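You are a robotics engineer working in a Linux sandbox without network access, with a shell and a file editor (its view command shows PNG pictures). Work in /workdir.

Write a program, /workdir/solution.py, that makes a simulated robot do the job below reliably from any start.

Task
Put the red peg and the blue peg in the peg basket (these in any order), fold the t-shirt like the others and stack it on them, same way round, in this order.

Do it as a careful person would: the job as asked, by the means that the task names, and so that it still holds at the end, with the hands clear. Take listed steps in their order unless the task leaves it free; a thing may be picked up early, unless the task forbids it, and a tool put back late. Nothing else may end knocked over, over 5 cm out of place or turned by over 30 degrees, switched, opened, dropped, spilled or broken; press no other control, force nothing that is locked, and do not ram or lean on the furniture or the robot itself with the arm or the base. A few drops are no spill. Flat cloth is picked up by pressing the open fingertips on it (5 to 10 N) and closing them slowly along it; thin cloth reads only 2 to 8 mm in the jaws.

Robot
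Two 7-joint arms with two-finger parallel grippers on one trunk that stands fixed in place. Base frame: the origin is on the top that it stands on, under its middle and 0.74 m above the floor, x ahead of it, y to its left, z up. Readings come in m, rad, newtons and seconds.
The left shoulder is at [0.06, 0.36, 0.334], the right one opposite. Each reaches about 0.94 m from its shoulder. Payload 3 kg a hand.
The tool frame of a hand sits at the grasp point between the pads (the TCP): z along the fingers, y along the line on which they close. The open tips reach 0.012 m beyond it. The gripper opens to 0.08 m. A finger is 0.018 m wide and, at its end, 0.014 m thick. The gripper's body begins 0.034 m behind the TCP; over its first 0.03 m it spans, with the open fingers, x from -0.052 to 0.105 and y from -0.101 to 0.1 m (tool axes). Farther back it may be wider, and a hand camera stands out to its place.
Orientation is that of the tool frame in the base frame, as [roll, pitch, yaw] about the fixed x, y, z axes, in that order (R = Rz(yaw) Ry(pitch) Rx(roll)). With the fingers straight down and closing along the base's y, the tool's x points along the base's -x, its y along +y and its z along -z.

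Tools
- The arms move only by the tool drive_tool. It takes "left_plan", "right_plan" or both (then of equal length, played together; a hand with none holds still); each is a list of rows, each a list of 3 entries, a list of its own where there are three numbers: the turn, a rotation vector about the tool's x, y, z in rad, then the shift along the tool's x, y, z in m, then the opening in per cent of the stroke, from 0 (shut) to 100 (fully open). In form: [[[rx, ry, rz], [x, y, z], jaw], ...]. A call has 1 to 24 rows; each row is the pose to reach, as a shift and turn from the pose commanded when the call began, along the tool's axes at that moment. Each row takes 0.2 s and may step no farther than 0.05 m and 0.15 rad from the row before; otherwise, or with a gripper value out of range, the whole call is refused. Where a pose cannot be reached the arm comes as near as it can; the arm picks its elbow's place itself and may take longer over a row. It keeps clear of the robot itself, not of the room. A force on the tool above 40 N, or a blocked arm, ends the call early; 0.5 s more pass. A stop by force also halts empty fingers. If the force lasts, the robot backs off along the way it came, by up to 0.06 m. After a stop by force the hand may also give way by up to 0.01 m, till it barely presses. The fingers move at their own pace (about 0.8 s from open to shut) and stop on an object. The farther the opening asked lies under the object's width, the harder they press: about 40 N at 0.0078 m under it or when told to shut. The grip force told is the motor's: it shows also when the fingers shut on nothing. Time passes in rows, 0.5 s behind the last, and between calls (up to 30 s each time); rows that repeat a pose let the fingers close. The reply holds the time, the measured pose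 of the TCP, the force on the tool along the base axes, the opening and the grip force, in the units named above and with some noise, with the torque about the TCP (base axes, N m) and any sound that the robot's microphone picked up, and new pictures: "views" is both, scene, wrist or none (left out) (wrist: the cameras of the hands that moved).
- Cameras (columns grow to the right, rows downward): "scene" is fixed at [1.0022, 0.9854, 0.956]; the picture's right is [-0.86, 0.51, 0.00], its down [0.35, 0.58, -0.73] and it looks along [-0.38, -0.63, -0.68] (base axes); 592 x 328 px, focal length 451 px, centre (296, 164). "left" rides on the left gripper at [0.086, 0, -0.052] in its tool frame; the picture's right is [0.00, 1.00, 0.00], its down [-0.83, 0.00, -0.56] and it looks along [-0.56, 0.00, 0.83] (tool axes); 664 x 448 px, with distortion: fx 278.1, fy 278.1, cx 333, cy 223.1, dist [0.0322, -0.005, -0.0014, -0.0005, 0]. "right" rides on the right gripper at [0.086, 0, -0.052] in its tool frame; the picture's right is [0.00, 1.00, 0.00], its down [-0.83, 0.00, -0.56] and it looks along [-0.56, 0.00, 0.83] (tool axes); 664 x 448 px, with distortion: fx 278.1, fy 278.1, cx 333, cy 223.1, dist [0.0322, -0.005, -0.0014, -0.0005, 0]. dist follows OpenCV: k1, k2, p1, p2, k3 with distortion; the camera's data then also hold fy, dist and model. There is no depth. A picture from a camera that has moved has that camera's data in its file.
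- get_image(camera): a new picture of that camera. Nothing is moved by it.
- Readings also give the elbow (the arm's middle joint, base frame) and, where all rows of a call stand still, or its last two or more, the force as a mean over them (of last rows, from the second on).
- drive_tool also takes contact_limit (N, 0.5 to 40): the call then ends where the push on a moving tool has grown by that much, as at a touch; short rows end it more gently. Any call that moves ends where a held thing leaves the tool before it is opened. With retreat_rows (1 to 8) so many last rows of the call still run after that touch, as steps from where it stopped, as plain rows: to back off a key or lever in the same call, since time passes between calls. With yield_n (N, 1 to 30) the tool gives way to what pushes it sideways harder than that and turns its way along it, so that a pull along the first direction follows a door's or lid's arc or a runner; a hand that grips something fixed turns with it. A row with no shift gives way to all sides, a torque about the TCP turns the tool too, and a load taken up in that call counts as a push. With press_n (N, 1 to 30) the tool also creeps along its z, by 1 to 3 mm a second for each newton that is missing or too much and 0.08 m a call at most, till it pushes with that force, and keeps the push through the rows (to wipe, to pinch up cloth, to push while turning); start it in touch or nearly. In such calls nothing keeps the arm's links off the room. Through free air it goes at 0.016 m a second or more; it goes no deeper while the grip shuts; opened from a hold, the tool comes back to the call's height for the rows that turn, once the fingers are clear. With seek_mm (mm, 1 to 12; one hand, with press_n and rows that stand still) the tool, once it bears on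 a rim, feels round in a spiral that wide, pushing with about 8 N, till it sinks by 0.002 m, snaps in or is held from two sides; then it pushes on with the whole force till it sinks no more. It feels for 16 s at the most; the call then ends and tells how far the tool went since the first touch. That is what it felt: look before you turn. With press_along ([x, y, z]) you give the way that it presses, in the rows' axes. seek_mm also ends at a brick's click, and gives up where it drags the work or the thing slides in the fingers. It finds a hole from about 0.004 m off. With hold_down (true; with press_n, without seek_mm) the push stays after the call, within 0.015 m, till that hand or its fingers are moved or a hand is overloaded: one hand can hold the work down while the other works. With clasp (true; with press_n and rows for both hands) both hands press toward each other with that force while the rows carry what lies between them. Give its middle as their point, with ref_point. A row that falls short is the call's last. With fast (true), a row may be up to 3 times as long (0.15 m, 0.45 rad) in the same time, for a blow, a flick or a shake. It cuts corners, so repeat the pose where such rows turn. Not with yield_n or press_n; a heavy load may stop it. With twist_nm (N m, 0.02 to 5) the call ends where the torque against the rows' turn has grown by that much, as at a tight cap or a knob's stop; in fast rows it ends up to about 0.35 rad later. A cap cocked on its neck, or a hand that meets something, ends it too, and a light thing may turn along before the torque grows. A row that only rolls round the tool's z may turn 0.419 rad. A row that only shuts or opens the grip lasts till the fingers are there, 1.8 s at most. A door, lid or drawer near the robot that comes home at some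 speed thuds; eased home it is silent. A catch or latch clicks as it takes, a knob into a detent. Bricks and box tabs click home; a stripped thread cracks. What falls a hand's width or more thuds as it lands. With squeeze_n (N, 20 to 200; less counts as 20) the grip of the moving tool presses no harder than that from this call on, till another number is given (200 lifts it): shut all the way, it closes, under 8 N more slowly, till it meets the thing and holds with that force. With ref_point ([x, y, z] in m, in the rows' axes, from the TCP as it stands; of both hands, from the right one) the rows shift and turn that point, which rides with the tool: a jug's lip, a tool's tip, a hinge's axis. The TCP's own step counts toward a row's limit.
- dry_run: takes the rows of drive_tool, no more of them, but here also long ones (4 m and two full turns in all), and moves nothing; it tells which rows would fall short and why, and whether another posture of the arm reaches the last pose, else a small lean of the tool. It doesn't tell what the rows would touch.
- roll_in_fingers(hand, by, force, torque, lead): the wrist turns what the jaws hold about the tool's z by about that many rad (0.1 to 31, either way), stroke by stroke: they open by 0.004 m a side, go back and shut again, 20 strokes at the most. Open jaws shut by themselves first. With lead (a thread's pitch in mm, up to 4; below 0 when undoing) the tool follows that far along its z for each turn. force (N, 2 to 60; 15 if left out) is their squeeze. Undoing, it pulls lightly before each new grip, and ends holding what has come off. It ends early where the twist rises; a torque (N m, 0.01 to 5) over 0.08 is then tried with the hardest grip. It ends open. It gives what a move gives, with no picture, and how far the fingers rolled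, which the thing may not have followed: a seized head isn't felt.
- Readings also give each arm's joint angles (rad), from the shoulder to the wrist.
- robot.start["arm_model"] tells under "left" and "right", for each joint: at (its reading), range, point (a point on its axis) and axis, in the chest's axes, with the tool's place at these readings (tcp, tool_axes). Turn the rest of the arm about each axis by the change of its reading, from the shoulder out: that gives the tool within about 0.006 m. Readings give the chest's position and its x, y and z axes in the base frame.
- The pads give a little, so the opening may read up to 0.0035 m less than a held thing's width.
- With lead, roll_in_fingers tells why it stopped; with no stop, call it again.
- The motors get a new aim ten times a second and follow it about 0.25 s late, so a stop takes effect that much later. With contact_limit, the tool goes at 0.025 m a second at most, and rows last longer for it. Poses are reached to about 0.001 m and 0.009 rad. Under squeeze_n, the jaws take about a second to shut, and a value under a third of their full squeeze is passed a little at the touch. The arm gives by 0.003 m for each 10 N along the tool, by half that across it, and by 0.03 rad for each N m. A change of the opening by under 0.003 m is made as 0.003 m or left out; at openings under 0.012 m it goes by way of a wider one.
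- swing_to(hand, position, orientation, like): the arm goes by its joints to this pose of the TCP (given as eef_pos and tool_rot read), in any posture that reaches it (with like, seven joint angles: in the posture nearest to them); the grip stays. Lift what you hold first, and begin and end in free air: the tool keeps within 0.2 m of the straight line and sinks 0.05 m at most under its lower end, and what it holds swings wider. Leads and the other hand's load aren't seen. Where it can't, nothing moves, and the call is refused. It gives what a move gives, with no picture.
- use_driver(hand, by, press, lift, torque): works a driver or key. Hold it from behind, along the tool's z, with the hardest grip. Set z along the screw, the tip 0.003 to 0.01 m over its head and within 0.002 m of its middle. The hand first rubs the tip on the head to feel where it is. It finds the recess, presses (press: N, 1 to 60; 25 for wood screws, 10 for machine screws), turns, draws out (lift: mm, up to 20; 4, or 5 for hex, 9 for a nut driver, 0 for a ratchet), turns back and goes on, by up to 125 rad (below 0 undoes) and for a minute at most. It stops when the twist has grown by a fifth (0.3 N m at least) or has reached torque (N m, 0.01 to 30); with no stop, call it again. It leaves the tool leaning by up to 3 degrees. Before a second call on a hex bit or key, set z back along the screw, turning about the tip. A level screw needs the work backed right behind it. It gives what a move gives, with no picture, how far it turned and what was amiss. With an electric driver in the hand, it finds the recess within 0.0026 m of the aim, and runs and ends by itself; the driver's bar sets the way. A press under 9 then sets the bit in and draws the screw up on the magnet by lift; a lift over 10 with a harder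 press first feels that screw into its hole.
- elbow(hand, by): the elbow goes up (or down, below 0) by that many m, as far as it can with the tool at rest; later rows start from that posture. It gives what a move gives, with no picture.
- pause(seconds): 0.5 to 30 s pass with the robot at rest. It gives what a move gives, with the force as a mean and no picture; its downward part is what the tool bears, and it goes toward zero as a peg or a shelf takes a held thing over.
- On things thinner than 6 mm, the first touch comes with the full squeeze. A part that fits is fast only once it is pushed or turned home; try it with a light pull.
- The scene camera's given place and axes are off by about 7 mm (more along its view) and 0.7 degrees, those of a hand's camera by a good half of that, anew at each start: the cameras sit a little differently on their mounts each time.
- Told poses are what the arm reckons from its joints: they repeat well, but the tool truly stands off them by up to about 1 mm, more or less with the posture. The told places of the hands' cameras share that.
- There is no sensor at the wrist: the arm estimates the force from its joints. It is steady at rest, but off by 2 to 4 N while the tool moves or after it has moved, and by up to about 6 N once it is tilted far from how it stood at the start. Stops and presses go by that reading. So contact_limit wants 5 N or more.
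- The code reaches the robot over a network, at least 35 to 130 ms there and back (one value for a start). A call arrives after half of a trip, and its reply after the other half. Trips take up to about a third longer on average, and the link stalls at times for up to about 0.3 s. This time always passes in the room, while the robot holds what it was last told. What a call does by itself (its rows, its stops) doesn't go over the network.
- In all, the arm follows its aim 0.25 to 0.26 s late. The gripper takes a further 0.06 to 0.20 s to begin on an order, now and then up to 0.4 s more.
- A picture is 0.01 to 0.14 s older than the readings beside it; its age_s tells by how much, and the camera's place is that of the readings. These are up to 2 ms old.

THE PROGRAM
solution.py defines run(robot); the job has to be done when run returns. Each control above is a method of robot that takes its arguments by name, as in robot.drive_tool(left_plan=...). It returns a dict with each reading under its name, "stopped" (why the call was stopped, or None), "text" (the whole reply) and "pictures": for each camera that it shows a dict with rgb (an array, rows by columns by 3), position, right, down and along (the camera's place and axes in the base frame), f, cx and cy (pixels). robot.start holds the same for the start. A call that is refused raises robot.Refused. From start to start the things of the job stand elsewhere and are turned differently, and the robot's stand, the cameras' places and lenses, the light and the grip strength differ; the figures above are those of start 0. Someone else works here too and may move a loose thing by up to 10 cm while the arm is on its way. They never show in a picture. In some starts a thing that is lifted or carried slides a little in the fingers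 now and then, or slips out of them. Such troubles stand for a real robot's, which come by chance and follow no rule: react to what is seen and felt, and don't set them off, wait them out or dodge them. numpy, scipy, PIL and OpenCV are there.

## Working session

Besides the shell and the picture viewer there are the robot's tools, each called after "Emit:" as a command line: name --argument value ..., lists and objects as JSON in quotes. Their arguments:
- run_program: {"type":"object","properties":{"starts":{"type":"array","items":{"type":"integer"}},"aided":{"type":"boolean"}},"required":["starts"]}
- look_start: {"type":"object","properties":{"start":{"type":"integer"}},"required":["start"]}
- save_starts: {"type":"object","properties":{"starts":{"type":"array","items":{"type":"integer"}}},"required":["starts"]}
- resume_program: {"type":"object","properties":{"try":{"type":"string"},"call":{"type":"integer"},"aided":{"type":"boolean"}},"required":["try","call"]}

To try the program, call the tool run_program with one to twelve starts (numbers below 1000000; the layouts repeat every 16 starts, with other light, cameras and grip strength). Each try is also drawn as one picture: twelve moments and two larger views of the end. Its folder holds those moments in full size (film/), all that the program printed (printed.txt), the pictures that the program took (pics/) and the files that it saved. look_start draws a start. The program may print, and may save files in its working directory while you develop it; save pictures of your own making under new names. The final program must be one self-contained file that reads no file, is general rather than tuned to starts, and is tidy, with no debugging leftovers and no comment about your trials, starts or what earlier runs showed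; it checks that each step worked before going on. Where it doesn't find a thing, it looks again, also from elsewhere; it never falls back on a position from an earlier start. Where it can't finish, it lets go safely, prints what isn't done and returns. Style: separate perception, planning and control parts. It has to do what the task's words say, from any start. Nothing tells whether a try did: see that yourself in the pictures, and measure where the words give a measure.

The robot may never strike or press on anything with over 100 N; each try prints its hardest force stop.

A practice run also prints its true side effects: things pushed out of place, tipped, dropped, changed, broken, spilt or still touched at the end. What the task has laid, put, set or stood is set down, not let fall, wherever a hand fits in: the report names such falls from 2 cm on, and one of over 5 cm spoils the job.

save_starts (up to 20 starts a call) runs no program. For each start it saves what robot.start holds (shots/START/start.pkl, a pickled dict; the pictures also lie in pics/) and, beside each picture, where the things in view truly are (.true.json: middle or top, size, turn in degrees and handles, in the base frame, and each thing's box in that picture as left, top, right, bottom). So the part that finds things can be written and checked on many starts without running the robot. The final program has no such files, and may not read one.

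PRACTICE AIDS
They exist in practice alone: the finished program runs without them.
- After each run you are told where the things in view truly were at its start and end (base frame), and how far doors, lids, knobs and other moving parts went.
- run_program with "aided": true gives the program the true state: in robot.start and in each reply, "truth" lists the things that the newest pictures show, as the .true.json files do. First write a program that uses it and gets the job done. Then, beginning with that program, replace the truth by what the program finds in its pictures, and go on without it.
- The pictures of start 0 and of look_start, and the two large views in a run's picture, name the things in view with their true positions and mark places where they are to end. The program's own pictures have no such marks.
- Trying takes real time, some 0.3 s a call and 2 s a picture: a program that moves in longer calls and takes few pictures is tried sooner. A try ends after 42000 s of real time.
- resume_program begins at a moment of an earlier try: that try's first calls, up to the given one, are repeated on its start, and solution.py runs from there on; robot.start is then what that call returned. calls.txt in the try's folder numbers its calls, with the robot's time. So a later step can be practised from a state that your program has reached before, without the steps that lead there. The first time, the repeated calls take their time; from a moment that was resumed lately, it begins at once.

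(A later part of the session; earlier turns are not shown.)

```bash
cd /workdir && cat src/e_job.py
```

```text
# ======================================================================================
# The job
# ======================================================================================

PEG_COLOURS = ("red", "blue")


def survey_room(arms):
    """Find the pile and the basket, and learn from them how the camera sits on its mount."""
    arms.go_home()
    pictures = [arms.picture()]
    pile_picture = look_for_pile(arms)[0]
    pictures += [arms.look_from(view) for view in TURNED_VIEWS + TRAY_VIEWS[:1]]
    baskets = [(picture, find_basket(picture)) for picture in pictures]
    sightings = [[(picture, at(place, BASKET_RIM)) for picture, place in baskets if place is not None]]
    for colour in PEG_COLOURS:
        pegs = [(picture, find_peg(picture, colour)) for picture in pictures]
        sightings.append([(picture, at(peg.place, PEG_MIDDLE)) for picture, peg in pegs if peg])
    arms.mount = fit_mount(sightings)
    log('mount', arms.mount.round(4).tolist(), [len(s) for s in sightings])  #DEV
    return Room(find_pile(remounted(pile_picture, arms.mount)) or look_for_pile(arms)[1], look_for_basket(arms)[1])


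def look_for(arms, name, find, views):
    """The first picture from these views that shows a thing, and what was found in it."""
    for view in views:
        picture = arms.look_from(view.but(jaw=0.0) if arms.holds("left") else view)
        found = find(picture)
        if found is not None:
            return picture, found
    raise Setback(f"the {name} is nowhere to be seen")


def look_for_pile(arms):
    return look_for(arms, "pile", find_pile, PILE_VIEWS)


def look_for_basket(arms):
    return look_for(arms, "basket", find_basket, TRAY_VIEWS)


def let_go(arms, room):
    """Lower whatever the hands hold onto the free part of the table, and open them."""
    holding = [hand for hand in HANDS if arms.holds(hand)]
    for hand in reversed(HANDS):
        with contextlib.suppress(Setback):
            pose = arms.pose(hand)
            if holding[:1] == [hand] and pose.point[2] > 0.06:
                place = np.clip(pose.place, vec(room.middle - 0.04, -0.3), vec(room.middle + 0.08, -0.18))
                yaw = easy_yaw(hand, place)
                arms.move({hand: [pose.above(0.14), reaching(hand, at(place, max(pose.point[2], 0.14)), yaw),
                                  reaching(hand, at(place, 0.09), yaw)]})
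                arms.touch_down(hand, reaching(hand, at(place, 0.025), yaw))
        with contextlib.suppress(Setback):
            if arms.jaw[hand] < 0.03:
                arms.grip([hand], 0.04)
            if hand == "right" and "left" in holding:
                arms.move({hand: [arms.pose(hand).above(0.2), RIGHT_REST]})


def recover(arms, room, setback):
    print("setback:", str(setback)[:120])
    log('setback', setback)  #DEV
    let_go(arms, room)


def look_at_shirt(arms, room):
    """The shirt's outline, seen with the hands out of the way; notes on the way what has been moved."""
    arms.go_home()
    picture = arms.picture()
    basket, pile = find_basket(picture), find_pile(picture)
    if basket is not None:
        room.basket = basket
    if pile is not None and norm(pile.origin - room.pile.origin) > 0.03:
        room.pile = pile
    shirt = find_shirt(picture, room.pile, room.basket)
    return shirt or look_for(arms, "shirt", lambda seen: find_shirt(seen, room.pile, room.basket), SHIRT_VIEWS)[1]


class PegWork:
    """Puts the pegs in the basket with the left hand."""

    GRIP_HEIGHT, CARRY_HEIGHT = 0.027, 0.083

    def __init__(self, arms, room):
        self.arms, self.room = arms, room

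    def do(self):
        """Returns the colours of the pegs that are not in the basket in the end."""
        missing, misses = list(PEG_COLOURS), 0
        for _ in range(9):
            try:
                picture, self.room.basket = look_for_basket(self.arms)
                missing = [colour for colour in PEG_COLOURS if not peg_lies_in(picture, colour, self.room.basket)]
                if not missing:
                    break
                others = [find_peg(picture, colour) for colour in PEG_COLOURS if colour not in missing]
                self.pick(missing[misses // 2 % len(missing)], picture)
                self.set_in_basket([peg for peg in others if peg])
            except Setback as setback:
                misses += 1
                recover(self.arms, self.room, setback)
        return missing

    def pose_at(self, peg, z, jaw):
        return self.room.peg_grip(peg).at_height(z).but(jaw=jaw)

    def pick(self, colour, picture):
        arms = self.arms
        peg = find_peg(picture, colour)
        for _ in range(3):
            peg = peg or look_for(arms, colour + " peg", lambda seen: find_peg(seen, colour), TRAY_VIEWS)[1]
            hover = self.pose_at(peg, 0.1, 0.045)
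            arms.move({"left": [hover]})
            peg = find_peg(arms.picture(), colour)
            if peg and norm(peg.place - hover.place) < 0.012:
                break
        else:
            raise Setback(f"the {colour} peg does not lie still")
        arms.move({"left": [self.pose_at(peg, 0.045, 0.04)]}, step=0.025)
        arms.touch_down("left", self.pose_at(peg, 0.012, 0.04))
        grip = self.pose_at(peg, min(arms.pose("left").point[2] + 0.005, self.GRIP_HEIGHT), 0.04)
        arms.play({"left": [grip, grip, grip.but(jaw=0.0)]})
        if not 0.006 < arms.opening("left") < 0.028:
            raise Setback(f"the {colour} peg is not in the jaws")
        arms.carry({"left": [arms.pose("left").at_height(self.CARRY_HEIGHT)]}, step=0.025)

    def set_in_basket(self, others):
        arms, room = self.arms, self.room
        axis = others[0].axis if others else arms.pose("left").yaw
        side = perp(direction(axis))
        if others and (others[0].place - room.basket) @ side > 0:
            side = -side
        for _ in range(3):
            above = self.pose_at(Peg(room.basket + 0.012 * side, axis), self.CARRY_HEIGHT, 0.0)
            arms.carry({"left": [above]}, step=0.035)
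            seen = find_basket(arms.picture(), least_score=0.25)
            if seen is not None and norm(seen - room.basket) < 0.007:
                break
            aim, room.basket = room.basket, look_for_basket(arms)[1]
            if norm(room.basket - aim) < 0.005:
                arms.carry({"left": [above]})
                break
        else:
            raise Setback("the basket does not stand still")
        low = above.at_height(0.044 if others else 0.037)
        if not arms.touch_down("left", low) and arms.pose("left").point[2] > 0.056:
            arms.move({"left": [above]})
            raise Setback("the peg met something on its way into the basket")
        arms.grip(["left"], arms.opening("left") + 0.01)
        arms.move({"left": [arms.pose("left").at_height(0.12)]}, step=0.025)


class Spreading:
    """Gets the shirt to lie flat on its face, with the hem along the table's front edge.

    Hung from any point and drawn out, a shirt ends in a hem corner or a sleeve. Hung from that, it
    ends in the corner diagonally opposite. Held by this diagonal its lowest flap is the other
    sleeve, held by both sleeves it shows a clean hem, and held by the hem it falls open.
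    """

    def __init__(self, arms, room):
        self.arms, self.room = arms, room
        self.last_lay, self.held = None, None
        self.lines = self.hem_lays = self.misses = 0

    def do(self):
        """Returns the flat shirt's outline and the frame of its hem."""
        for _ in range(24):
            try:
                shirt = look_at_shirt(self.arms, self.room)
                log('look', self.last_lay, self.lines, self.hem_lays, self.misses)  #DEV
                hem = find_hem(shirt)
                if hem and self.lies_ready(shirt, hem):
                    return shirt, hem
                self.lay_anew(shirt, hem)
                self.misses = 0
            except Setback as setback:
                self.misses += 1
                recover(self.arms, self.room, setback)
        raise Setback("the shirt could not be spread out")

    def in_place(self, hem):
        return norm(hem.origin - vec(self.room.middle, HEM_LINE)) < 0.035 and abs(hem.angle - np.pi / 2) < 0.12

    def lies_ready(self, shirt, hem):
        log('placed', self.in_place(hem), hem, 'uneven', round(unevenness(shirt, hem), 3), 'up', faces_up(shirt, hem))  #DEV
        return self.in_place(hem) and not faces_up(shirt, hem) and unevenness(shirt, hem) < 0.009 + 0.003 * self.hem_lays

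    def lay_anew(self, shirt, hem):
        """Make the most advanced of the lays that the shirt's state and the arms' reach allow."""
        room, bite = self.room, 0.018 + 0.008 * min(self.misses, 2)
        if self.misses < 2:
            if hem and self.last_lay == "hem" and self.in_place(hem):
                if faces_up(shirt, hem):
                    return self.turn_over(shirt, hem)
                cuffs = [side_point(shirt, hem, side, "cuff") for side in (1, -1)]
                grips = self.hem_lays in (2, 4) and room.tip_grips(shirt, cuffs, bite)
                if grips:
                    return self.lay_by_tips(grips, "sleeves")
            grips = hem and self.hem_lays < 5 and room.hem_grips(shirt, hem)
            if grips:
                return self.lay_by_hem(grips)
            grips = self.last_lay == "diagonal" and room.tip_grips(shirt, flap_corners(shirt, self.held), bite)
            if grips:
                return self.lay_by_tips(grips, "sleeves")
            if self.last_lay not in (None, "heap") and self.hem_lays < 5:
                for tips in shirt.tip_pairs():
                    grips = norm(np.subtract(*tips)) > 0.48 - 0.012 * self.lines and room.tip_grips(shirt, tips, bite)
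                    if grips:
                        return self.lay_by_tips(grips, "diagonal")
        ends = [tip for pair in shirt.tip_pairs() for tip in sorted(pair, key=sum, reverse=self.misses % 4 > 1)]
        grip = next(filter(None, (room.tip_grip("left", shirt, tip, bite) for tip in ends)), None)
        if grip is None or self.misses % 5 == 4 or (self.last_lay is None and shirt.length() < 0.32):
            return self.lay_heap(shirt)
        self.take({"left": grip})
        self.draw_out(LONG_LAY, "line")
        self.lines, self.hem_lays = self.lines + 1, 0

    def take(self, grips):
        self.arms.pinch(grips)
        self.last_lay = None

    def lay_heap(self, shirt):
        arms = self.arms
        grip = self.room.pinch_pose("left", shirt.thickest_place(), vec(1, 0), 0.06)
        if grip is None:
            raise Setback("the shirt is out of reach")
        arms.move({"left": [grip.at_height(0.2), grip.at_height(0.075)]})
        arms.grip(["left"], 0.0)
        if arms.opening("left") < 0.002:
            arms.grip(["left"], grip.jaw)
            arms.touch_down("left", grip)
            arms.grip(["left"], 0.0)
        arms.check_hold(["left"])
        self.draw_out(SHORT_LAY, "heap")

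    def draw_out(self, points, name):
        """Let the shirt hang from the left hand and lay it in a line, its lowest corner at the end."""
        arms = self.arms
        arms.carry({"left": [arms.pose("left").at_height(0.25)] + [reaching("left", point, -1.2) for point in points]})
        arms.grip(["left"], 0.06)
        self.last_lay = name

    def lay_by_tips(self, grips, name):
        """Hang the shirt between both hands and lay it down toward the robot."""
        self.take(grips)
        (u0, v0), angle, span = line_of(grips)
        u = max(self.room.middle, 0.23 + span / 2)
        paths = carry_line(grips, [(u0, v0, 0.25, angle), (u, -0.3, 0.44, 0), (u, -0.37, 0.42, 0), (u, -0.37, 0.35, 0),
                                   (u, -0.06, 0.07, 0), (u, -0.03, 0.03, 0)])
        self.arms.carry(paths)
        self.arms.grip(HANDS, 0.05)
        self.last_lay, self.held = name, [path[-1].place for path in paths.values()]

    def lay_by_hem(self, grips):
        """Hang the shirt by its hem and lay it down toward the front edge."""
        self.take(grips)
        self.hem_lays += 1
        (u0, v0), angle, _ = line_of(grips)
        u, v = self.room.middle, -0.12 - 0.06 * abs(angle)
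        self.arms.carry(carry_line(grips, [((u + u0) / 2, (v + v0) / 2, 0.3, angle), (u, v, 0.49, 0.6 * angle), (u, -0.02, 0.5, 0),
                                           (u, 0.0, 0.46, 0), (u, -0.35, 0.09, 0), (u, HEM_LINE + 0.022, 0.025, 0)]))
        self.arms.sweep_off(dict.fromkeys(HANDS, vec(0, -0.03)))
        self.last_lay = "hem"

    def turn_over(self, shirt, hem):
        grips = seam_grips(self.room, shirt, hem)
        self.take(grips)
        self.arms.carry(page_turn(self.room, grips))
        self.arms.grip(HANDS, 0.03)
        self.last_lay, self.hem_lays = "page", 0


class Folding:
    """Folds the flat shirt: both sides in, then the hem up to the collar."""

    def __init__(self, arms, room):
        self.arms, self.room = arms, room

    def do(self, shirt, hem):
        """Returns the outline of the folded bundle."""
        for side in (1, -1):
            shirt = self.fold_side(shirt, hem, side)
        return self.fold_in_half(shirt, hem)

    def lay_over(self, grips, travels, rise, height):
        count = int(max(map(norm, travels.values())) / 0.035) + 3
        self.arms.carry({hand: [within_reach(hand, pose) for pose in fold_arc(grip, travels[hand], rise, height, count)]
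                         for hand, grip in grips.items()})
        self.arms.grip(grips, 0.016)

    def fold_side(self, shirt, hem, side):
        """Fold in the far (+1) or the near (-1) side; what springs back or slips is folded again."""
        for _ in range(5):
            edges = side_edges(shirt, hem, side)
            log('edges', edges.round(3).tolist())  #DEV
            loose = [part for part, edge in (("cuff", edges[2]), ("corner", edges[0])) if edge > 0.118]
            if not loose:
                break
            parts = {"left": loose[0]} if side > 0 else {hand: part for hand, part in NEAR_SIDE.items() if part in loose}
            try:
                grips = {hand: side_grip(self.room, shirt, hem, side, hand, part) for hand, part in parts.items()}
                self.arms.pinch(grips)
                self.lay_over(grips, {hand: side_travel(grips[hand], hem, side, part) for hand, part in parts.items()}, RISE, 0.026)
            except Setback as setback:
                recover(self.arms, self.room, setback)
            shirt = look_at_shirt(self.arms, self.room)
        if np.abs(side_edges(shirt, hem, side) - FOLDED_WIDTH / 2).max() > 0.03:
            raise Setback("a side is not folded where it should be")
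        return shirt

    def fold_in_half(self, strip, hem):
        """Draw the strip a little toward the front edge and lay its hem over toward the collar."""
        arms = self.arms
        grips, travels = half_fold(strip, hem)
        arms.pinch(grips)
        drawn = {hand: Pose(at(grip.place - 0.12 * hem.along, 0.02), grip.yaw, jaw=0.0) for hand, grip in grips.items()}
        arms.carry({hand: [within_reach(hand, pose)] for hand, pose in drawn.items()}, step=0.025)
        self.lay_over(drawn, travels, 0.72, 0.036)
        bundle = look_at_shirt(arms, self.room)
        _, length, width = bundle.box(hem.along)
        log('bundle', bundle.box(hem.along), round(bundle.area / length / width, 3))  #DEV
        if abs(length - FOLDED_LENGTH) > 0.04 or abs(width - FOLDED_WIDTH) > 0.04:
            raise Setback("the bundle is not of the others' size")
        return bundle


class Stacking:
    """Turns the folded shirt face up and lays it on the pile.

    Two hands carry it by its fold. They cannot turn it by half a turn in one go, so they first slide
    it askew and change places. Then they lay it face up and take it anew, leaning as they will have
    to over the pile, because a twisted grip opens the bundle.
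    """

    def __init__(self, arms, room):
        self.arms, self.room = arms, room

    def do(self, bundle):
        arms, room = self.arms, self.room
        if bundle.print_place is None and bundle.box(vec(0.4, 1))[0].angle > 1.2:  #DEV
            self.set_askew(bundle)
            bundle = look_at_shirt(arms, room)
        if bundle.print_place is None:  #DEV
            self.turn_face_up(bundle)
        arms.go_home()
        room.pile = look_for_pile(arms)[1]
        self.lay_on_pile(look_at_shirt(arms, room))
        errors = stacking_errors(arms.look_from(viewpoint(np.maximum(room.pile.origin, vec(0.09, -1)), 0.44)), room.pile)
        log('stacked', errors)  #DEV
        arms.look_from(Pose(at(room.pile.origin + vec(0.2, -0.03), 0.16), -np.pi, 0.2 * direction(np.pi)))  #DEV

    def release(self, way):
        """Open both hands a little and lift them straight off the fold."""
        self.arms.grip(HANDS, 0.022)
        self.arms.move({hand: [self.arms.pose(hand).shifted(way, 0.05)] for hand in HANDS}, step=0.02)

    def set_askew(self, bundle):
        arms = self.arms
        frame = bundle.box(vec(0, 1))[0]
        grips = pinch_pair(*edge_ends(bundle, frame), frame.along, 0.13)
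        arms.pinch(grips)
        middle, angle, span = line_of(grips)
        along, relay = direction(ASKEW + np.pi / 2), vec(0.42, -0.305)
        arms.carry(paths_through([pair_at(middle, angle, span, 0.04), pair_at(relay + 0.01 * along, ASKEW, span, 0.04, SPLAY),
                                  pair_at(relay, ASKEW, span, 0.025, SPLAY)]), step=0.03)
        self.release(-0.01 * along)
        arms.move(paths_through([pair_at(relay, ASKEW / 2, span + 0.1, 0.15, jaw=0.022)]))

    def turn_face_up(self, bundle):
        arms = self.arms
        frame = bundle.box(direction(ASKEW + np.pi / 2))[0]
        log('askew', bundle.box(frame.along))  #DEV
        left, right = edge_ends(bundle, frame)
        grips = pinch_pair(right, left, frame.along, 0.13, SPLAY)
        arms.move(paths_through(way_across(grips)))
        arms.pinch(grips, hover=0.06)
        arms.carry(paths_through(way_face_up(grips, frame.along)), step=0.032)
        self.release(0.01 * direction(FACE_UP - np.pi / 2))

    def lay_on_pile(self, bundle):
        arms, pile = self.arms, self.room.pile
        frame = bundle.box(direction(FACE_UP + np.pi / 2))[0]
        log('face up', bundle.box(frame.along), bundle.print_place is not None and frame.local(bundle.print_place))  #DEV
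        grips = pinch_pair(*edge_ends(bundle, frame, grip_shift(pile)), frame.along, 0.13, ASIDE)
        arms.pinch(grips)
        for leg in way_to_pile(pile, grips, frame.along):
            arms.carry(paths_through(leg), step=0.032)
            [arms.robot.get_image(camera=c) for c in ('right',)]  #DEV
        self.release(-0.015 * pile.along)
        arms.go_home()


def fold_and_stack(arms, room):
    for _ in range(1):
        try:
            shirt, hem = Spreading(arms, room).do()
            log('flat')  #DEV
            Stacking(arms, room).do(Folding(arms, room).do(shirt, hem))
            return True
        except Setback as setback:
            recover(arms, room, setback)
    return False


def run(robot):
    arms = Arms(robot)
    try:
        room = survey_room(arms)
    except Setback as setback:
        print("Nothing is done:", setback)
        return
    log(room)  #DEV
    missing = PegWork(arms, room).do()
    stacked = fold_and_stack(arms, room)
    with contextlib.suppress(Setback):
        arms.go_home()
    for colour in missing:
        print(f"Not done: the {colour} peg is not in the basket.")
    if not stacked:
        print("Not done: the t-shirt does not lie neatly folded on the pile.")
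```

```bash
cd /workdir && cat src/b_perception.py src/d_control.py
```

```text
# ======================================================================================
# Perception
# ======================================================================================

class TopView:
    """A camera picture resampled onto a level plane at a given height."""

    def __init__(self, picture, height, box=(-0.2, 1.06, -0.56, 0.22), cell=0.002):
        self.picture, self.height, self.cell = picture, height, cell
        self.corner = vec(box[0], box[2])
        self.places = np.dstack(np.meshgrid(np.arange(box[0], box[1], cell), np.arange(box[2], box[3], cell)))
        self.eye = BASE_TO_TABLE @ picture["position"]
        rgb, self.seen = self._resample(self.places)
        self.red, self.green, self.blue = np.log(cv2.GaussianBlur(rgb, (0, 0), 0.8) + 4).transpose(2, 0, 1)
        wood_yellow, wood_red = self._wood_colour()
        self.yellowness = self.green - self.blue - wood_yellow
        self.redness = self.red - self.green - wood_red

    def _resample(self, places):
        pic = self.picture
        rays = np.dstack([places, np.full(places.shape[:2], self.height)]) - self.eye
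        x, y, z = (rays @ (BASE_TO_TABLE @ pic[axis]) for axis in ("right", "down", "along"))
        x, y = x / np.maximum(z, 1e-3), y / np.maximum(z, 1e-3)
        k1, k2, p1, p2, k3 = pic["dist"] if pic.get("dist") is not None else np.zeros(5)
        r2 = np.minimum(x * x + y * y, 4.0)
        gain = 1 + r2 * (k1 + r2 * (k2 + r2 * k3))
        col = pic["cx"] + pic["f"] * (x * gain + 2 * p1 * x * y + p2 * (r2 + 2 * x * x))
        row = pic["cy"] + pic.get("fy", pic["f"]) * (y * gain + p1 * (r2 + 2 * y * y) + 2 * p2 * x * y)
        rows, cols = pic["rgb"].shape[:2]
        seen = (z > 0.01) & (col > 1) & (col < cols - 2) & (row > 1) & (row < rows - 2)
        col, row = (np.where(seen, c, -9).astype(np.float32) for c in (col, row))
        return cv2.remap(pic["rgb"].astype(np.float32), col, row, cv2.INTER_LINEAR), seen

    def _wood_colour(self):
        """Colour ratios of the bare table in this picture, which carry the camera's colour cast."""
        table = np.dstack(np.meshgrid(np.arange(0.05, 1.0, 0.01), np.arange(FRONT_EDGE + 0.02, 0.12, 0.01)))
        rgb, seen = self._resample(table)
        red, green, blue = np.log(rgb[seen] + 4).T
        warm = (green - blue > 0.15) & (red - green > 0.08)
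        if warm.sum() < 20:
            return 0.4, 0.25
        wood = warm & (green - blue < np.percentile((green - blue)[warm], 15) + 0.2)
        return np.median((green - blue)[wood]), np.median((red - green)[wood])

    def cells(self, places):
        return np.round((np.asarray(places) - self.corner) / self.cell).astype(np.int32)

    def sample(self, mask, places):
        col, row = np.moveaxis(self.cells(places), -1, 0)
        inside = (col >= 0) & (col < mask.shape[1]) & (row >= 0) & (row < mask.shape[0])
        return mask[np.where(inside, row, 0), np.where(inside, col, 0)] & inside

    def silhouette(self, footprint, top):
        """The cells that an upright body with this footprint covers in the picture."""
        layers = [self.eye[:2] + (footprint - self.eye[:2]) * (self.eye[2] - self.height) / (self.eye[2] - z)
                  for z in (0.0, top)]
        mask = np.zeros(self.seen.shape, np.uint8)
        return cv2.fillConvexPoly(mask, cv2.convexHull(self.cells(np.vstack(layers))), 1) > 0

    def blobs(self, mask, least_area):
        labels, count = ndimage.label(mask)
        areas = np.bincount(labels.ravel(), minlength=count + 1)[1:] * self.cell ** 2
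        return [labels == i + 1 for i in np.argsort(-areas) if areas[i] >= least_area]

    def disc(self, radius):
        return cv2.getStructuringElement(cv2.MORPH_ELLIPSE, (2 * int(round(radius / self.cell)) + 1,) * 2)

    def opened(self, mask, radius):
        return cv2.morphologyEx(mask.astype(np.uint8), cv2.MORPH_OPEN, self.disc(radius)) > 0

    def closed(self, mask, radius):
        return cv2.morphologyEx(mask.astype(np.uint8), cv2.MORPH_CLOSE, self.disc(radius)) > 0

    def cloth(self):
        return self.opened(self.seen & (self.yellowness > 0.46) & (self.redness < 0.3), 0.004)


@dataclass
class Peg:
    place: np.ndarray
    axis: float


def peg_patches(picture, colour, least_area):
    view = TopView(picture, PEG_MIDDLE, box=(0.3, 1.06, -0.52, 0.2), cell=0.0012)
    if colour == "red":
        mask = (view.redness > 0.42) & (view.yellowness < 0.25)
    else:
        mask = (view.redness < -0.4) & (view.yellowness < -0.55)
    return [view.places[blob] for blob in view.blobs(view.closed(mask & view.seen, 0.005), least_area)]


def peg_lies_in(picture, colour, basket):
    patches = peg_patches(picture, colour, 1e-4)
    return bool(patches) and norm(patches[0].mean(0) - basket) < BASKET_RADIUS - 0.015


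def find_peg(picture, colour):
    for places in peg_patches(picture, colour, 2.5e-4):
        axis = np.linalg.eigh(np.cov(places.T))[1][:, 1]
        frame = Frame(places.mean(0), heading(axis))
        a, b = frame.local(places)
        if 0.045 < np.ptp(a) < 0.1 and np.ptp(b) < 0.045:
            return Peg(frame.place((a.min() + a.max()) / 2, 0.0), frame.angle)
    return None


def find_basket(picture, least_score=0.5):
    """The centre of the basket's rim: the place round which edges form a circle of its size."""
    view = TopView(picture, BASKET_RIM, box=(0.5, 1.06, -0.5, 0.14), cell=0.0015)
    edges = 0
    for channel in (view.green, view.yellowness):
        smooth = cv2.GaussianBlur(channel.astype(np.float32), (0, 0), 1.0)
        slope = np.gradient(smooth, axis=1) + 1j * np.gradient(smooth, axis=0)
        edges = edges + slope ** 2
    edges = edges / (np.abs(edges) + 0.012 ** 2) * ndimage.binary_erosion(view.seen, iterations=5)
    steps = np.arange(-45, 46) * view.cell
    offsets = steps[None, :] + 1j * steps[:, None]
    ring = np.exp(-0.5 * ((np.abs(offsets) - (BASKET_RADIUS - 0.004)) / 0.003) ** 2)
    score = signal.fftconvolve(edges, ring * np.exp(-2j * np.angle(offsets)) / ring.sum(), mode="same").real
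    best = np.unravel_index(np.argmax(score), score.shape)
    if score[best] < least_score:
        return None
    weights = np.maximum(score - 0.8 * score[best], 0) * (np.linalg.norm(view.places - view.places[best], axis=2) < 0.01)
    return np.tensordot(weights, view.places, 2) / weights.sum()


def camera_axes(picture):
    return np.column_stack([picture[axis] for axis in ("right", "down", "along")])


def remounted(picture, mount):
    """The picture with its camera shifted by mount[:3] and turned by mount[3:], in the camera's axes."""
    axes = camera_axes(picture)
    right, down, along = (axes @ Rotation.from_rotvec(mount[3:]).as_matrix()).T
    return dict(picture, position=picture["position"] + axes @ mount[:3], right=right, down=down, along=along)


def fit_mount(sightings):
    """How a camera sits on its mount, from lists of (picture, point seen), one list for each landmark."""
    def moved(picture, point, mount):
        true = remounted(picture, mount)
        ray = camera_axes(true) @ camera_axes(picture).T @ (BASE_TO_TABLE.T @ point - picture["position"])
        return (true["position"] + ray * (point[2] - true["position"][2]) / ray[2])[:2]

    def errors(scaled):
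        mount = scaled * spread
        places = [np.array([moved(*sighting, mount) for sighting in landmark]) for landmark in sightings if landmark]
        scatter = np.concatenate([(group - np.median(group, axis=0)).ravel() for group in places] + [[]]) / 0.001
        return np.concatenate([scaled, np.sign(scatter) * np.sqrt(9 * np.log1p(scatter ** 2 / 9))])

    spread = np.repeat([0.003, 0.006], 3)
    return optimize.least_squares(errors, np.zeros(6)).x * spread


class Outline:
    """A piece of cloth as it lies, seen from above."""

    def __init__(self, view, piece):
        self.view = view
        self.mask = ndimage.binary_fill_holes(piece)
        cloth = piece & view.cloth()
        self.places = view.places[self.mask]
        self.area = len(self.places) * view.cell ** 2
        self.centre = self.places.mean(0)
        contour = max(cv2.findContours(self.mask.astype(np.uint8), cv2.RETR_EXTERNAL, cv2.CHAIN_APPROX_NONE)[0], key=len)
        self.border = ndimage.gaussian_filter1d(view.corner + contour[:, 0] * view.cell, 1.5, axis=0, mode="wrap")
        dark = self.mask & (view.yellowness < 0.25) & (view.green < np.median(view.green[cloth]) - 0.45)
        prints = view.blobs(view.opened(dark, 0.006), 0.0012)
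        self.print_place = view.places[prints[0]].mean(0) if prints else None

    def covers(self, places):
        return self.view.sample(self.mask, places)

    def near(self, place, radius):
        return self.places[np.linalg.norm(self.places - place, axis=1) < radius]

    def thickest_place(self):
        depth = ndimage.distance_transform_edt(self.mask)
        return self.view.places[np.unravel_index(np.argmax(depth), depth.shape)]

    def farthest(self, way):
        return self.border[np.argmax(self.border @ way)]

    def tip_pairs(self):
        """Pairs of the outline's outermost corners, those that lie farthest apart first."""
        hull = cv2.convexHull(self.border.astype(np.float32))
        tips = cv2.approxPolyDP(hull, 0.008, True)[:, 0].astype(float)
        return sorted(itertools.combinations(tips, 2), key=lambda pair: -norm(pair[0] - pair[1]))

    def length(self):
        return norm(np.subtract(*self.tip_pairs()[0]))

    def inward(self, place, radius=0.035):
        """The way into the cloth from a point on its border."""
        return unit(self.near(place, radius).mean(0) - place)

    def sides(self, frame, a_from, a_to):
        """Where the cloth ends on the left and on the right (b), typically, within a band of a."""
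        a, b = frame.local(self.places)
        rows = [b[np.abs(a - level) < 0.002] for level in np.arange(a_from, a_to, 0.005)]
        rows = [(row.min(), row.max()) for row in rows if len(row)]
        return np.median(rows, axis=0) if rows else np.zeros(2)

    def extent(self, frame, b_from, b_to):
        """Where the cloth begins and ends (a), typically, within a band of b."""
        return self.sides(Frame(frame.origin, frame.angle + np.pi / 2), -b_to, -b_from)

    def box(self, collar_way):
        """The smallest rectangle round the cloth, its a axis toward collar_way: frame, length, width."""
        centre, _, degrees = cv2.minAreaRect(self.border.astype(np.float32))
        angle = max(np.radians(degrees + 90 * np.arange(4)), key=lambda x: direction(x) @ collar_way)
        frame = Frame(vec(*centre), wrap(angle))
        a, b = frame.local(self.border)
        return frame, np.ptp(a), np.ptp(b)


def find_pile(picture):
    """The frame of the folded shirts: their middle, with a toward the collars."""
    view = TopView(picture, PILE_TOP - 0.004, box=(-0.25, 0.45, -0.54, 0.04))
    for blob in view.blobs(view.closed(view.cloth(), 0.006), 0.025):
        pile = Outline(view, blob)
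        if pile.print_place is not None:
            frame, length, width = pile.box(pile.centre - pile.print_place)
            if abs(length - FOLDED_LENGTH) < 0.035 and abs(width - FOLDED_WIDTH - 0.015) < 0.035:
                return Frame(frame.place(0.0, frame.local(pile.print_place)[1]), frame.angle)
    return None


def find_shirt(picture, pile, basket, height=0.004):
    """The loose shirt: the yellow cloth that is neither the pile nor the basket."""
    view = TopView(picture, height)
    rim = basket + (BASKET_RADIUS + 0.01) * direction(np.linspace(0, 2 * np.pi, 24)).T
    others = view.silhouette(rim, BASKET_RIM)
    others |= view.silhouette(pile.corners(FOLDED_LENGTH + 0.04, FOLDED_WIDTH + 0.045), PILE_TOP)
    cloth = view.opened(view.cloth() & ~others, 0.004)
    pieces = view.blobs(view.closed(cloth, 0.012), 0.008)
    return Outline(view, pieces[0]) if pieces else None


def find_hem(shirt):
    """The frame of the hem, if the outline has a straight edge of its length with square corners."""
    a, b = np.meshgrid(np.arange(-0.042, 0.15, 0.006), np.arange(-0.219, 0.22, 0.006))
    model = (a > 0) & (np.abs(b) < HEM_WIDTH / 2)
    soft = cv2.GaussianBlur(shirt.mask.astype(np.float32), (0, 0), 2)

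    def misfit(guess):
        col, row = np.moveaxis((Frame(guess[:2], guess[2]).place(a, b) - shirt.view.corner) / shirt.view.cell, -1, 0)
        seen = cv2.remap(soft, col.astype(np.float32), row.astype(np.float32), cv2.INTER_LINEAR)
        return np.abs(seen - model).sum() / model.sum()

    corners = cv2.approxPolyDP(shirt.border.astype(np.float32), 0.012, True)[:, 0].astype(float)
    guesses = [vec(*(p + q) / 2, heading(perp(q - p))) for p in corners for q in corners if 0.25 < norm(q - p) < 0.4]
    fits = [optimize.minimize(misfit, guess, method="Nelder-Mead",
                              options=dict(initial_simplex=guess + np.vstack([np.zeros(3), np.diag([0.01, 0.01, 0.06])]),
                                           xatol=5e-4, fatol=1e-3))
            for guess in sorted(guesses, key=misfit)[:3]]
    best = min(fits, key=lambda fit: fit.fun, default=None)
    log('misfit', best and round(best.fun, 3), 'area', round(shirt.area, 3), 'length', round(shirt.length(), 3), shirt.print_place)  #DEV
    if best is None or shirt.area < 0.085 or best.fun > 0.125:
        return None
    return Frame(best.x[:2], wrap(best.x[2]))


def faces_up(shirt, hem):
    """Whether the chest print shows where the hem says it would."""
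    if shirt.print_place is None:
        return False
    a, b = hem.local(shirt.print_place)
    return 0.2 < a < 0.3 and abs(b) < 0.06


def unevenness(shirt, hem):
    """By how much the body of the shirt falls short, at worst, of lying fully open."""
    widths = [np.ptp(shirt.sides(hem, a, a + 0.05)) for a in (0.02, 0.1, 0.18)]
    bands = ((-0.13, -0.09, 0.432), (-0.07, -0.04, 0.455), (0.04, 0.07, 0.455), (0.09, 0.13, 0.432))
    sleeves = np.abs(shirt.sides(hem, 0.31, 0.36))
    return max(HEM_WIDTH - 0.005 - min(widths), (0.205 - sleeves.min()) / 2,
               *(top - shirt.extent(hem, b0, b1)[1] for b0, b1, top in bands))


def flap_corners(shirt, held):
    """The corner that hung lowest between two held points, and the held end that is farther from it."""
    ends = [shirt.farthest(way) for way in (unit(held[0] - held[1]), unit(held[1] - held[0]))]
    tip = shirt.farthest(vec(0, -1))
    return tip, max(ends, key=lambda end: norm(end - tip))


def side_edges(shirt, hem, side):
    """How far the far (+1) or near (-1) edge is from the middle at the hem, at the waist and at the sleeves."""
    return np.array([side * shirt.sides(hem, *band)[(side + 1) // 2] for band in ((0.02, 0.07), (0.17, 0.25), (0.31, 0.38))])


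def side_point(shirt, hem, side, part):
    """The point of the far (+1) or near (-1) edge at the cuff, or just above the hem's corner."""
    a, b = hem.local(shirt.border)
    if part == "cuff":
        return shirt.border[np.argmax(np.where((a > 0.26) & (a < 0.4), side * b - 0.4 * np.abs(a - 0.325), -1))]
    corner = a[np.argmax(side * b - 1.5 * a)]
    return hem.place(corner + 0.022, shirt.sides(hem, corner + 0.01, corner + 0.033)[(side + 1) // 2])


def stacking_errors(picture, pile):
    """By how much the top shirt is off the pile's middle (a, b), and by how much cloth sticks out."""
    view = TopView(picture, PILE_TOP + 0.012, box=(-0.25, 0.45, -0.54, 0.04))
    blobs = view.blobs(view.closed(view.cloth(), 0.006), 0.025)
    stack = Outline(view, blobs[0]) if blobs else None
    if stack is None or stack.print_place is None:
        return None
    a, b = pile.local(stack.border)
    overhang = max(np.abs(a).max() - FOLDED_LENGTH / 2, np.abs(b).max() - FOLDED_WIDTH / 2)
    return vec(*pile.local(stack.print_place)) - vec(FOLDED_LENGTH / 2 - PRINT_FROM_COLLAR, 0), overhang


# ======================================================================================
# Control
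# ======================================================================================

class Setback(Exception):
    """A step did not work out; the things have to be looked at anew."""


class Crowded(Setback):
    """A move ended early because one arm had to make way for the other."""


class Arms:
    """The robot's two hands, driven in the table frame."""

    def __init__(self, robot):
        self.robot = robot
        self.readings = dict(robot.start)
        self.jaw = {hand: 0.0 if self.readings[hand + "_finger_force"] > 5 else min(OPEN, self.opening(hand))
                    for hand in HANDS}
        self.mount = np.zeros(6)

    def call(self, control, **arguments):
        try:
            reply = getattr(self.robot, control)(**arguments)
        except self.robot.Refused as refusal:
            raise Setback(f"{control} was refused: {refusal}")
        self.readings.update(reply)
        return reply

    def opening(self, hand):
        return self.readings[hand + "_opening"]

    def push(self, hand):
        """The upward force on the hand."""
        return self.readings[hand + "_ft_force"][2]

    def holds(self, hand):
        return self.jaw[hand] == 0 and 0.0006 < self.opening(hand) < 0.035

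    def pose(self, hand):
        point = BASE_TO_TABLE @ self.readings[hand + "_eef_pos"]
        axes = BASE_TO_TABLE @ Rotation.from_euler("xyz", self.readings[hand + "_tool_rot"]).as_matrix()
        lean = unit(axes[:2, 2]) * np.arccos(np.clip(-axes[2, 2], -1, 1))
        upright_x = Rotation.from_rotvec([-lean[1], lean[0], 0]).apply(axes[:, 0])
        return Pose(point, unwrapped(hand, point, heading(-upright_x)), lean, self.jaw[hand])

    def play(self, rows, **options):
        """Drive the hands through equally long lists of poses, one pose a row."""
        total = len(next(iter(rows.values())))
        size = int(np.ceil(total / np.ceil(total / 24)))
        for first in range(0, total, size):
            plans = {}
            for hand, poses in rows.items():
                origin = poses[first - 1] if first else self.pose(hand)
                back = origin.axes().T
                plans[hand + "_plan"] = [[Rotation.from_matrix(back @ pose.axes()).as_rotvec().tolist(),
                                          (back @ (pose.point - origin.point)).tolist(),
                                          float(np.clip(100 * pose.jaw / OPEN, 0, 100))]
                                         for pose in poses[first:first + size]]
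                self.jaw[hand] = poses[first:first + size][-1].jaw
            reply = self.call("drive_tool", **plans, **options)
            short = max(norm(self.pose(hand).point - poses[first:first + size][-1].point) for hand, poses in rows.items())
            if reply["stopped"] or short > 0.025:
                crowded = "other arm" in (reply["stopped"] or reply["text"])
                raise (Crowded if crowded else Setback)(reply["stopped"] or "a hand fell short of its goal")

    def move(self, paths, step=0.046, tries=3, **options):
        """Drive the hands together in straight lines through their lists of poses."""
        here = {hand: self.pose(hand) for hand in paths}
        rows = {hand: [] for hand in paths}
        for leg in range(max(map(len, paths.values()))):
            there = {hand: path[min(leg, len(path) - 1)] for hand, path in paths.items()}
            count = int(np.ceil(max(max(norm(there[hand].point - here[hand].point) / step,
                                        np.hypot(there[hand].yaw - here[hand].yaw,
                                                 norm(there[hand].lean - here[hand].lean)) / 0.13)
                                    for hand in paths) + 1e-6))
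            for hand in paths:
                rows[hand] += [here[hand].toward(there[hand], (k + 1) / count) for k in range(count)]
            here = there
        try:
            self.play(rows, **options)
        except Crowded:
            if tries == 1:
                raise
            gaps = sum(np.array([self.pose(hand).gap_to(pose) for pose in poses]) for hand, poses in rows.items())
            self.move({hand: poses[np.argmin(gaps):] for hand, poses in rows.items()}, step, tries - 1, **options)

    def grip(self, hands, jaw, **options):
        self.play({hand: [self.pose(hand).but(jaw=jaw)] for hand in hands}, **options)

    def pinch(self, grips, hover=0.14):
        """Press the open fingertips on the cloth and close them; fails if a hand comes up empty."""
        if not grips or not all(grips.values()):
            raise Setback("the cloth is out of reach")
        self.move({hand: [self.pose(hand).above(hover), grip.at_height(hover), grip.shifted((0, 0), 0.03)]
                   for hand, grip in grips.items()})
        unloaded = {hand: self.push(hand) for hand in grips}
        for margin in (0.012, 0.007, 0.003, 0.0):
            sinking = {hand: [grip.shifted((0, 0), margin)] for hand, grip in grips.items()
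                       if self.push(hand) - unloaded[hand] < 6}
            if sinking:
                self.move(sinking, step=0.007)
        for _ in range(2):
            try:
                self.grip(grips, 0.0)
                break
            except Setback:
                continue
        self.check_hold(grips)

    def sweep_off(self, ways):
        """Open the fingers a little and move them on, so that the edge they held falls forward."""
        self.grip(ways, 0.018)
        self.move({hand: [self.pose(hand).shifted(way, 0.002)] for hand, way in ways.items()}, step=0.015)

    def check_hold(self, hands):
        for hand in hands:
            if not self.holds(hand):
                raise Setback(f"the {hand} hand holds nothing")

    def carry(self, paths, **options):
        self.move(paths, **options)
        self.check_hold(paths)

    def twist(self, hand):
        """How far the arm has turned its elbow or its wrist out of the upright plane."""
        joints = self.readings[hand + "_joint angles"]
        return max(abs(joints[2]), abs(joints[4]))

    def go_home(self):
        """Both hands rise and go to their resting poses, the right one first, and the elbows go up."""
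        left, right = self.pose("left").above(0.14), self.pose("right").above(0.14)
        onward = [roomy("left", left), SURVEY] if self.twist("left") < 0.7 else [left.above(0.2)]
        try:
            self.move({"left": [left] + onward, "right": [right, RIGHT_REST]})
        except Setback:
            for hand in ("right", "left", "right"):
                with contextlib.suppress(Setback):
                    self.move({hand: [roomy(hand, self.pose(hand).above(0.2)), HOMES[hand][0]]})
        for hand in HANDS:
            if self.twist(hand) > 0.38 or norm(self.pose(hand).point - HOMES[hand][0].point) > 0.03:
                self.swing_home(hand)

    def swing_home(self, hand):
        pose, upright = HOMES[hand]
        self.call("swing_to", hand=hand, position=(BASE_TO_TABLE.T @ pose.point).tolist(), like=upright,
                  orientation=Rotation.from_matrix(BASE_TO_TABLE.T @ pose.axes()).as_euler("xyz").tolist())
        if self.jaw[hand] != pose.jaw:
            self.grip([hand], pose.jaw)

    def touch_down(self, hand, pose):
        """Go slowly to a pose; tells whether the hand got there without meeting anything."""
        try:
            self.move({hand: [pose]}, step=0.01, contact_limit=10)
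        except Setback:
            return False
        return True

    def picture(self):
        """A new picture of the left hand's camera."""
        return remounted(self.call("get_image", camera="left")["pictures"]["left"], self.mount)

    def look_from(self, pose):
        with contextlib.suppress(Crowded):
            self.move({"left": [self.pose("left").above(0.16), pose]}, tries=1)
        return self.picture()
```

```bash
cd /workdir && cat dev/fs.py dev/seq.py dev/lib.py dev/lg.sh dev/mk.sh dev/r5.py dev/rooms.py dev/log.py; nproc
```

```text
exec(open('/workdir/dev/lib.py').read())
# fs.py RUN[:from] ... : fold sequence + lay + stack of a run in one sheet
out=[]
for arg in sys.argv[1:]:
    r,a=(arg.split(':')+['0'])[:2]; d=glob.glob('/workdir/runs/%s*'%r)[0]; m,room=runroom(r)
    calls=[int(l.split()[0]) for l in open(d+'/log.txt') if 'get_image' in l and l[0]!='#']
    L=open(d+'/log.txt').read(); flat=re.findall(r'# (\d+) flat',L); a=int(a) or (int(flat[0])+1 if flat else 0)
    row=[]
    for n in calls:
        p=remounted(runpic(r,n),m); e=BASE_TO_TABLE@p['position']
        if n<a: continue
        if abs(e[0]-0.46)<0.03 and e[2]>0.5:
            c=Canvas(p,box=(0.22,0.72,-0.5,0.04),res=0.0022); c.text(f"{r}@{n}"); row.append(c.im)
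        elif e[2]>0.3 and norm(e[:2]-room.pile.origin)<0.06 and re.search(r'# %d stacked'%n,L):
            o=room.pile.origin; c=Canvas(p,box=(o[0]-0.17,o[0]+0.17,o[1]-0.18,o[1]+0.18),res=0.0015,z=0.066); c.line(room.pile.corners(0.228,0.19),closed=True); c.text(f"@{n}"); row.append(c.im)
        elif e[2]<0.3: row.append(cv2.resize(p['rgb'][60:400,150:520],None,fx=0.62,fy=0.62))
    if os.environ.get('LAY'):
        fs=[f for f in sorted(glob.glob(d+'/pics/*.png')) if not os.path.basename(f).startswith('000')]
        row+=[cv2.resize(np.array(Image.open(f).convert('RGB'))[60:448,170:500],None,fx=0.62,fy=0.62) for f in fs if 'right' in f][-5:]
    out+=row
sheet(out,int(os.environ.get('COLS',6)),'/workdir/view/a.png')
exec(open('/workdir/dev/lib.py').read())
# seq.py RUN:from-to ... : survey pictures (top view) labelled by call number;  env BOX,RES,COLS
box=eval(os.environ.get('BOX','(0.12,0.8,-0.5,0.1)')); res=float(os.environ.get('RES',0.0028)); out=[]
for arg in sys.argv[1:]:
    r,rng=(arg.split(':')+['0-9999'])[:2]; a,b=map(int,rng.split('-'))
    d=glob.glob('/workdir/runs/%s*'%r)[0]
    calls=[int(l.split()[0]) for l in open(d+'/log.txt') if 'get_image' in l and l[0]!='#']
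    files=[f for f in sorted(glob.glob(d+'/pics/*left.png')) if not os.path.basename(f).startswith('000_')]
    files=files[len(files)-len(calls):]
    for n,f in zip(calls,files):
        p=load(f); e=BASE_TO_TABLE@p['position']
        if a<=n<=b and abs(e[0]-0.46)<0.03 and e[2]>0.5:
            c=Canvas(p,box=box,res=res); c.text(f"{os.path.basename(d)[9:]}@{n}"); out.append(c.im)
sheet(out,int(os.environ.get('COLS',6)),'/workdir/view/'+os.environ.get('O','a')+'.png')
import sys,glob,os,time; sys.path.insert(0,'/workdir/dev')
import vis; from vis import load,sheet,topuv,json
from PIL import Image
def log(*a): pass
exec(''.join(open(f).read() for f in sorted(glob.glob('/workdir/src/[abc]_*.py'))))
def lefts(run): return [x for x in sorted(glob.glob(f'/workdir/runs/{run}/pics/*left.png')) if not os.path.basename(x).startswith('000_')]
def truth(s):
    T={}
    for f in glob.glob(f'/workdir/shots/{s%16}/pics/*.true.json'):
        for t in json.load(open(f))['things']:
            if 'centre' in t and (t['name'] not in T or t['centre'][2]>T[t['name']]['centre'][2]): T[t['name']]=dict(t,uv=(BASE_TO_TABLE@t['centre'])[:2])
    return T
class Canvas:
    def __init__(s,pic,box=(0.1,0.86,-0.52,0.18),res=0.002,z=0.004):
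        s.box,s.res=box,res; s.im=topuv(pic,*box,res=res,z=z,grid=False)
    def px(s,p): p=np.asarray(p); return np.stack([(p[...,0]-s.box[0])/s.res,(s.box[3]-p[...,1])/s.res],-1).round().astype(np.int32)
    def line(s,pts,c=(0,255,255),closed=False): cv2.polylines(s.im,[s.px(np.array(pts))],closed,c,1)
    def dot(s,p,c=(255,0,0)): cv2.circle(s.im,tuple(int(x) for x in s.px(p)),3,c,-1)
    def text(s,t,row=0): cv2.putText(s.im,t,(3,14+14*row),0,0.45,(255,255,255),1)
import re
def runpic(run,n):
    d=glob.glob('/workdir/runs/%s*'%run)[0]
    calls=[int(l.split()[0]) for l in open(d+'/log.txt') if 'get_image' in l and l[0]!='#']
    fs=[f for f in sorted(glob.glob(d+'/pics/*left.png')) if not os.path.basename(f).startswith('000_')]
    return load(fs[len(fs)-len(calls)+calls.index(n)])
def runroom(run):
    L=open(glob.glob('/workdir/runs/%s*'%run)[0]+'/log.txt').read()
    m=np.array(eval(re.search(r'mount (\[.*?\])',L).group(1))); array=np.array
    return m, eval(re.search(r'(Room\(.*\))',L).group(1))
#!/bin/sh
# lg.sh RUN from to : compact log
f=$(ls -d /workdir/runs/$1*|head -1)/log.txt
awk -v a=${2:-0} -v b=${3:-99999} '{n=($1=="#")?$2:$1; if(n>=a&&n<=b)print}' $f | sed -e 's/drive_tool/D/; s/get_image.*/img/; s/ hand out of reach, approached as far as the arm can//; s/np.float64//g; s/array//g; s/; the commanded pose.*//' | cut -c1-${4:-300}
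#!/bin/sh
cd /workdir && cat src/*.py dev/log.py "$@" > solution.py
def run(robot):
    key, arms, room = resumed(robot)
    try:
        shirt = find_shirt(remounted(robot.start['pictures']['left'], arms.mount), room.pile, room.basket)
        if shirt.area > 0.12: shirt = Folding(arms, room).do(shirt, find_hem(shirt))
        Stacking(arms, room).do(shirt)
    except Setback as s:
        arms.robot.get_image(camera='scene'); recover(arms, room, s); look_at_shirt(arms, room)
# writes dev/rooms_.py: known rooms for resumes, keyed by the times of the pictures
import glob,re,os
out=[]
for d in sorted(glob.glob('/workdir/runs/0*')):
    if not os.path.exists(d+'/log.txt') or int(os.path.basename(d)[:3])<29: continue
    L=open(d+'/log.txt').read(); m=re.search(r'mount (\[.*?\])',L); r=re.search(r'(Room\(.*\))',L)
    if m and r: out.append((os.path.basename(d),m.group(1),r.group(1).replace('array','np.array'),[float(x) for x in re.findall(r'get_image t=([\d.]+)',L)]))
open('/workdir/dev/rooms_.py','w').write('ROOMS = [\n'+''.join(f'({n!r},{m},{r},{t}),\n' for n,m,r,t in out)+''']
def resumed(robot):
    arms = Arms(robot); pic = robot.start['pictures']['left']; pile = find_pile(pic); basket = find_basket(pic); t = robot.start['time_s']
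    n, m, room, _ = min(ROOMS, key=lambda r: (norm(basket - r[2].basket) if basket is not None else 0) + (norm(pile.origin - r[2].pile.origin) if pile else 0) + 0.01 * min(1, min(abs(t - x) for x in r[3])))
    arms.mount = np.array(m); log('resumed', n, t); log('mount', m); log(room)
    return n, arms, room
''')


# ---- dev logging
_call = Arms.call
_count = [0]
def _logged(self, control, **arguments):
    reply = _call(self, control, **arguments); _count[0] += 1
    with open('log.txt', 'a') as f:
        f.write(f"{_count[0]} {control} t={self.readings['time_s']:.1f} " + ' '.join(
            f"{h[0]}:{np.round(self.pose(h).point, 3).tolist()} y{self.pose(h).yaw:.2f} o{self.opening(h) * 1e3:.1f} F{np.round(self.readings[h + '_ft_force']).astype(int).tolist()} q{np.round(self.readings[h + '_joint angles'], 1).tolist()}" for h in HANDS).replace(', ', ',')
            + (f" STOP {reply['stopped']}" if reply.get('stopped') else '')
            + ''.join(' | ' + l[:200] for l in reply['text'].split('\n') if 'short' in l or 'sound' in l.lower() or 'heard' in l) + '\n')
    return reply
Arms.call = _logged
def log(*a):
    with open('log.txt', 'a') as f: f.write(f'# {_count[0]} ' + ' '.join(str(x) for x in a) + '\n')
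2
```

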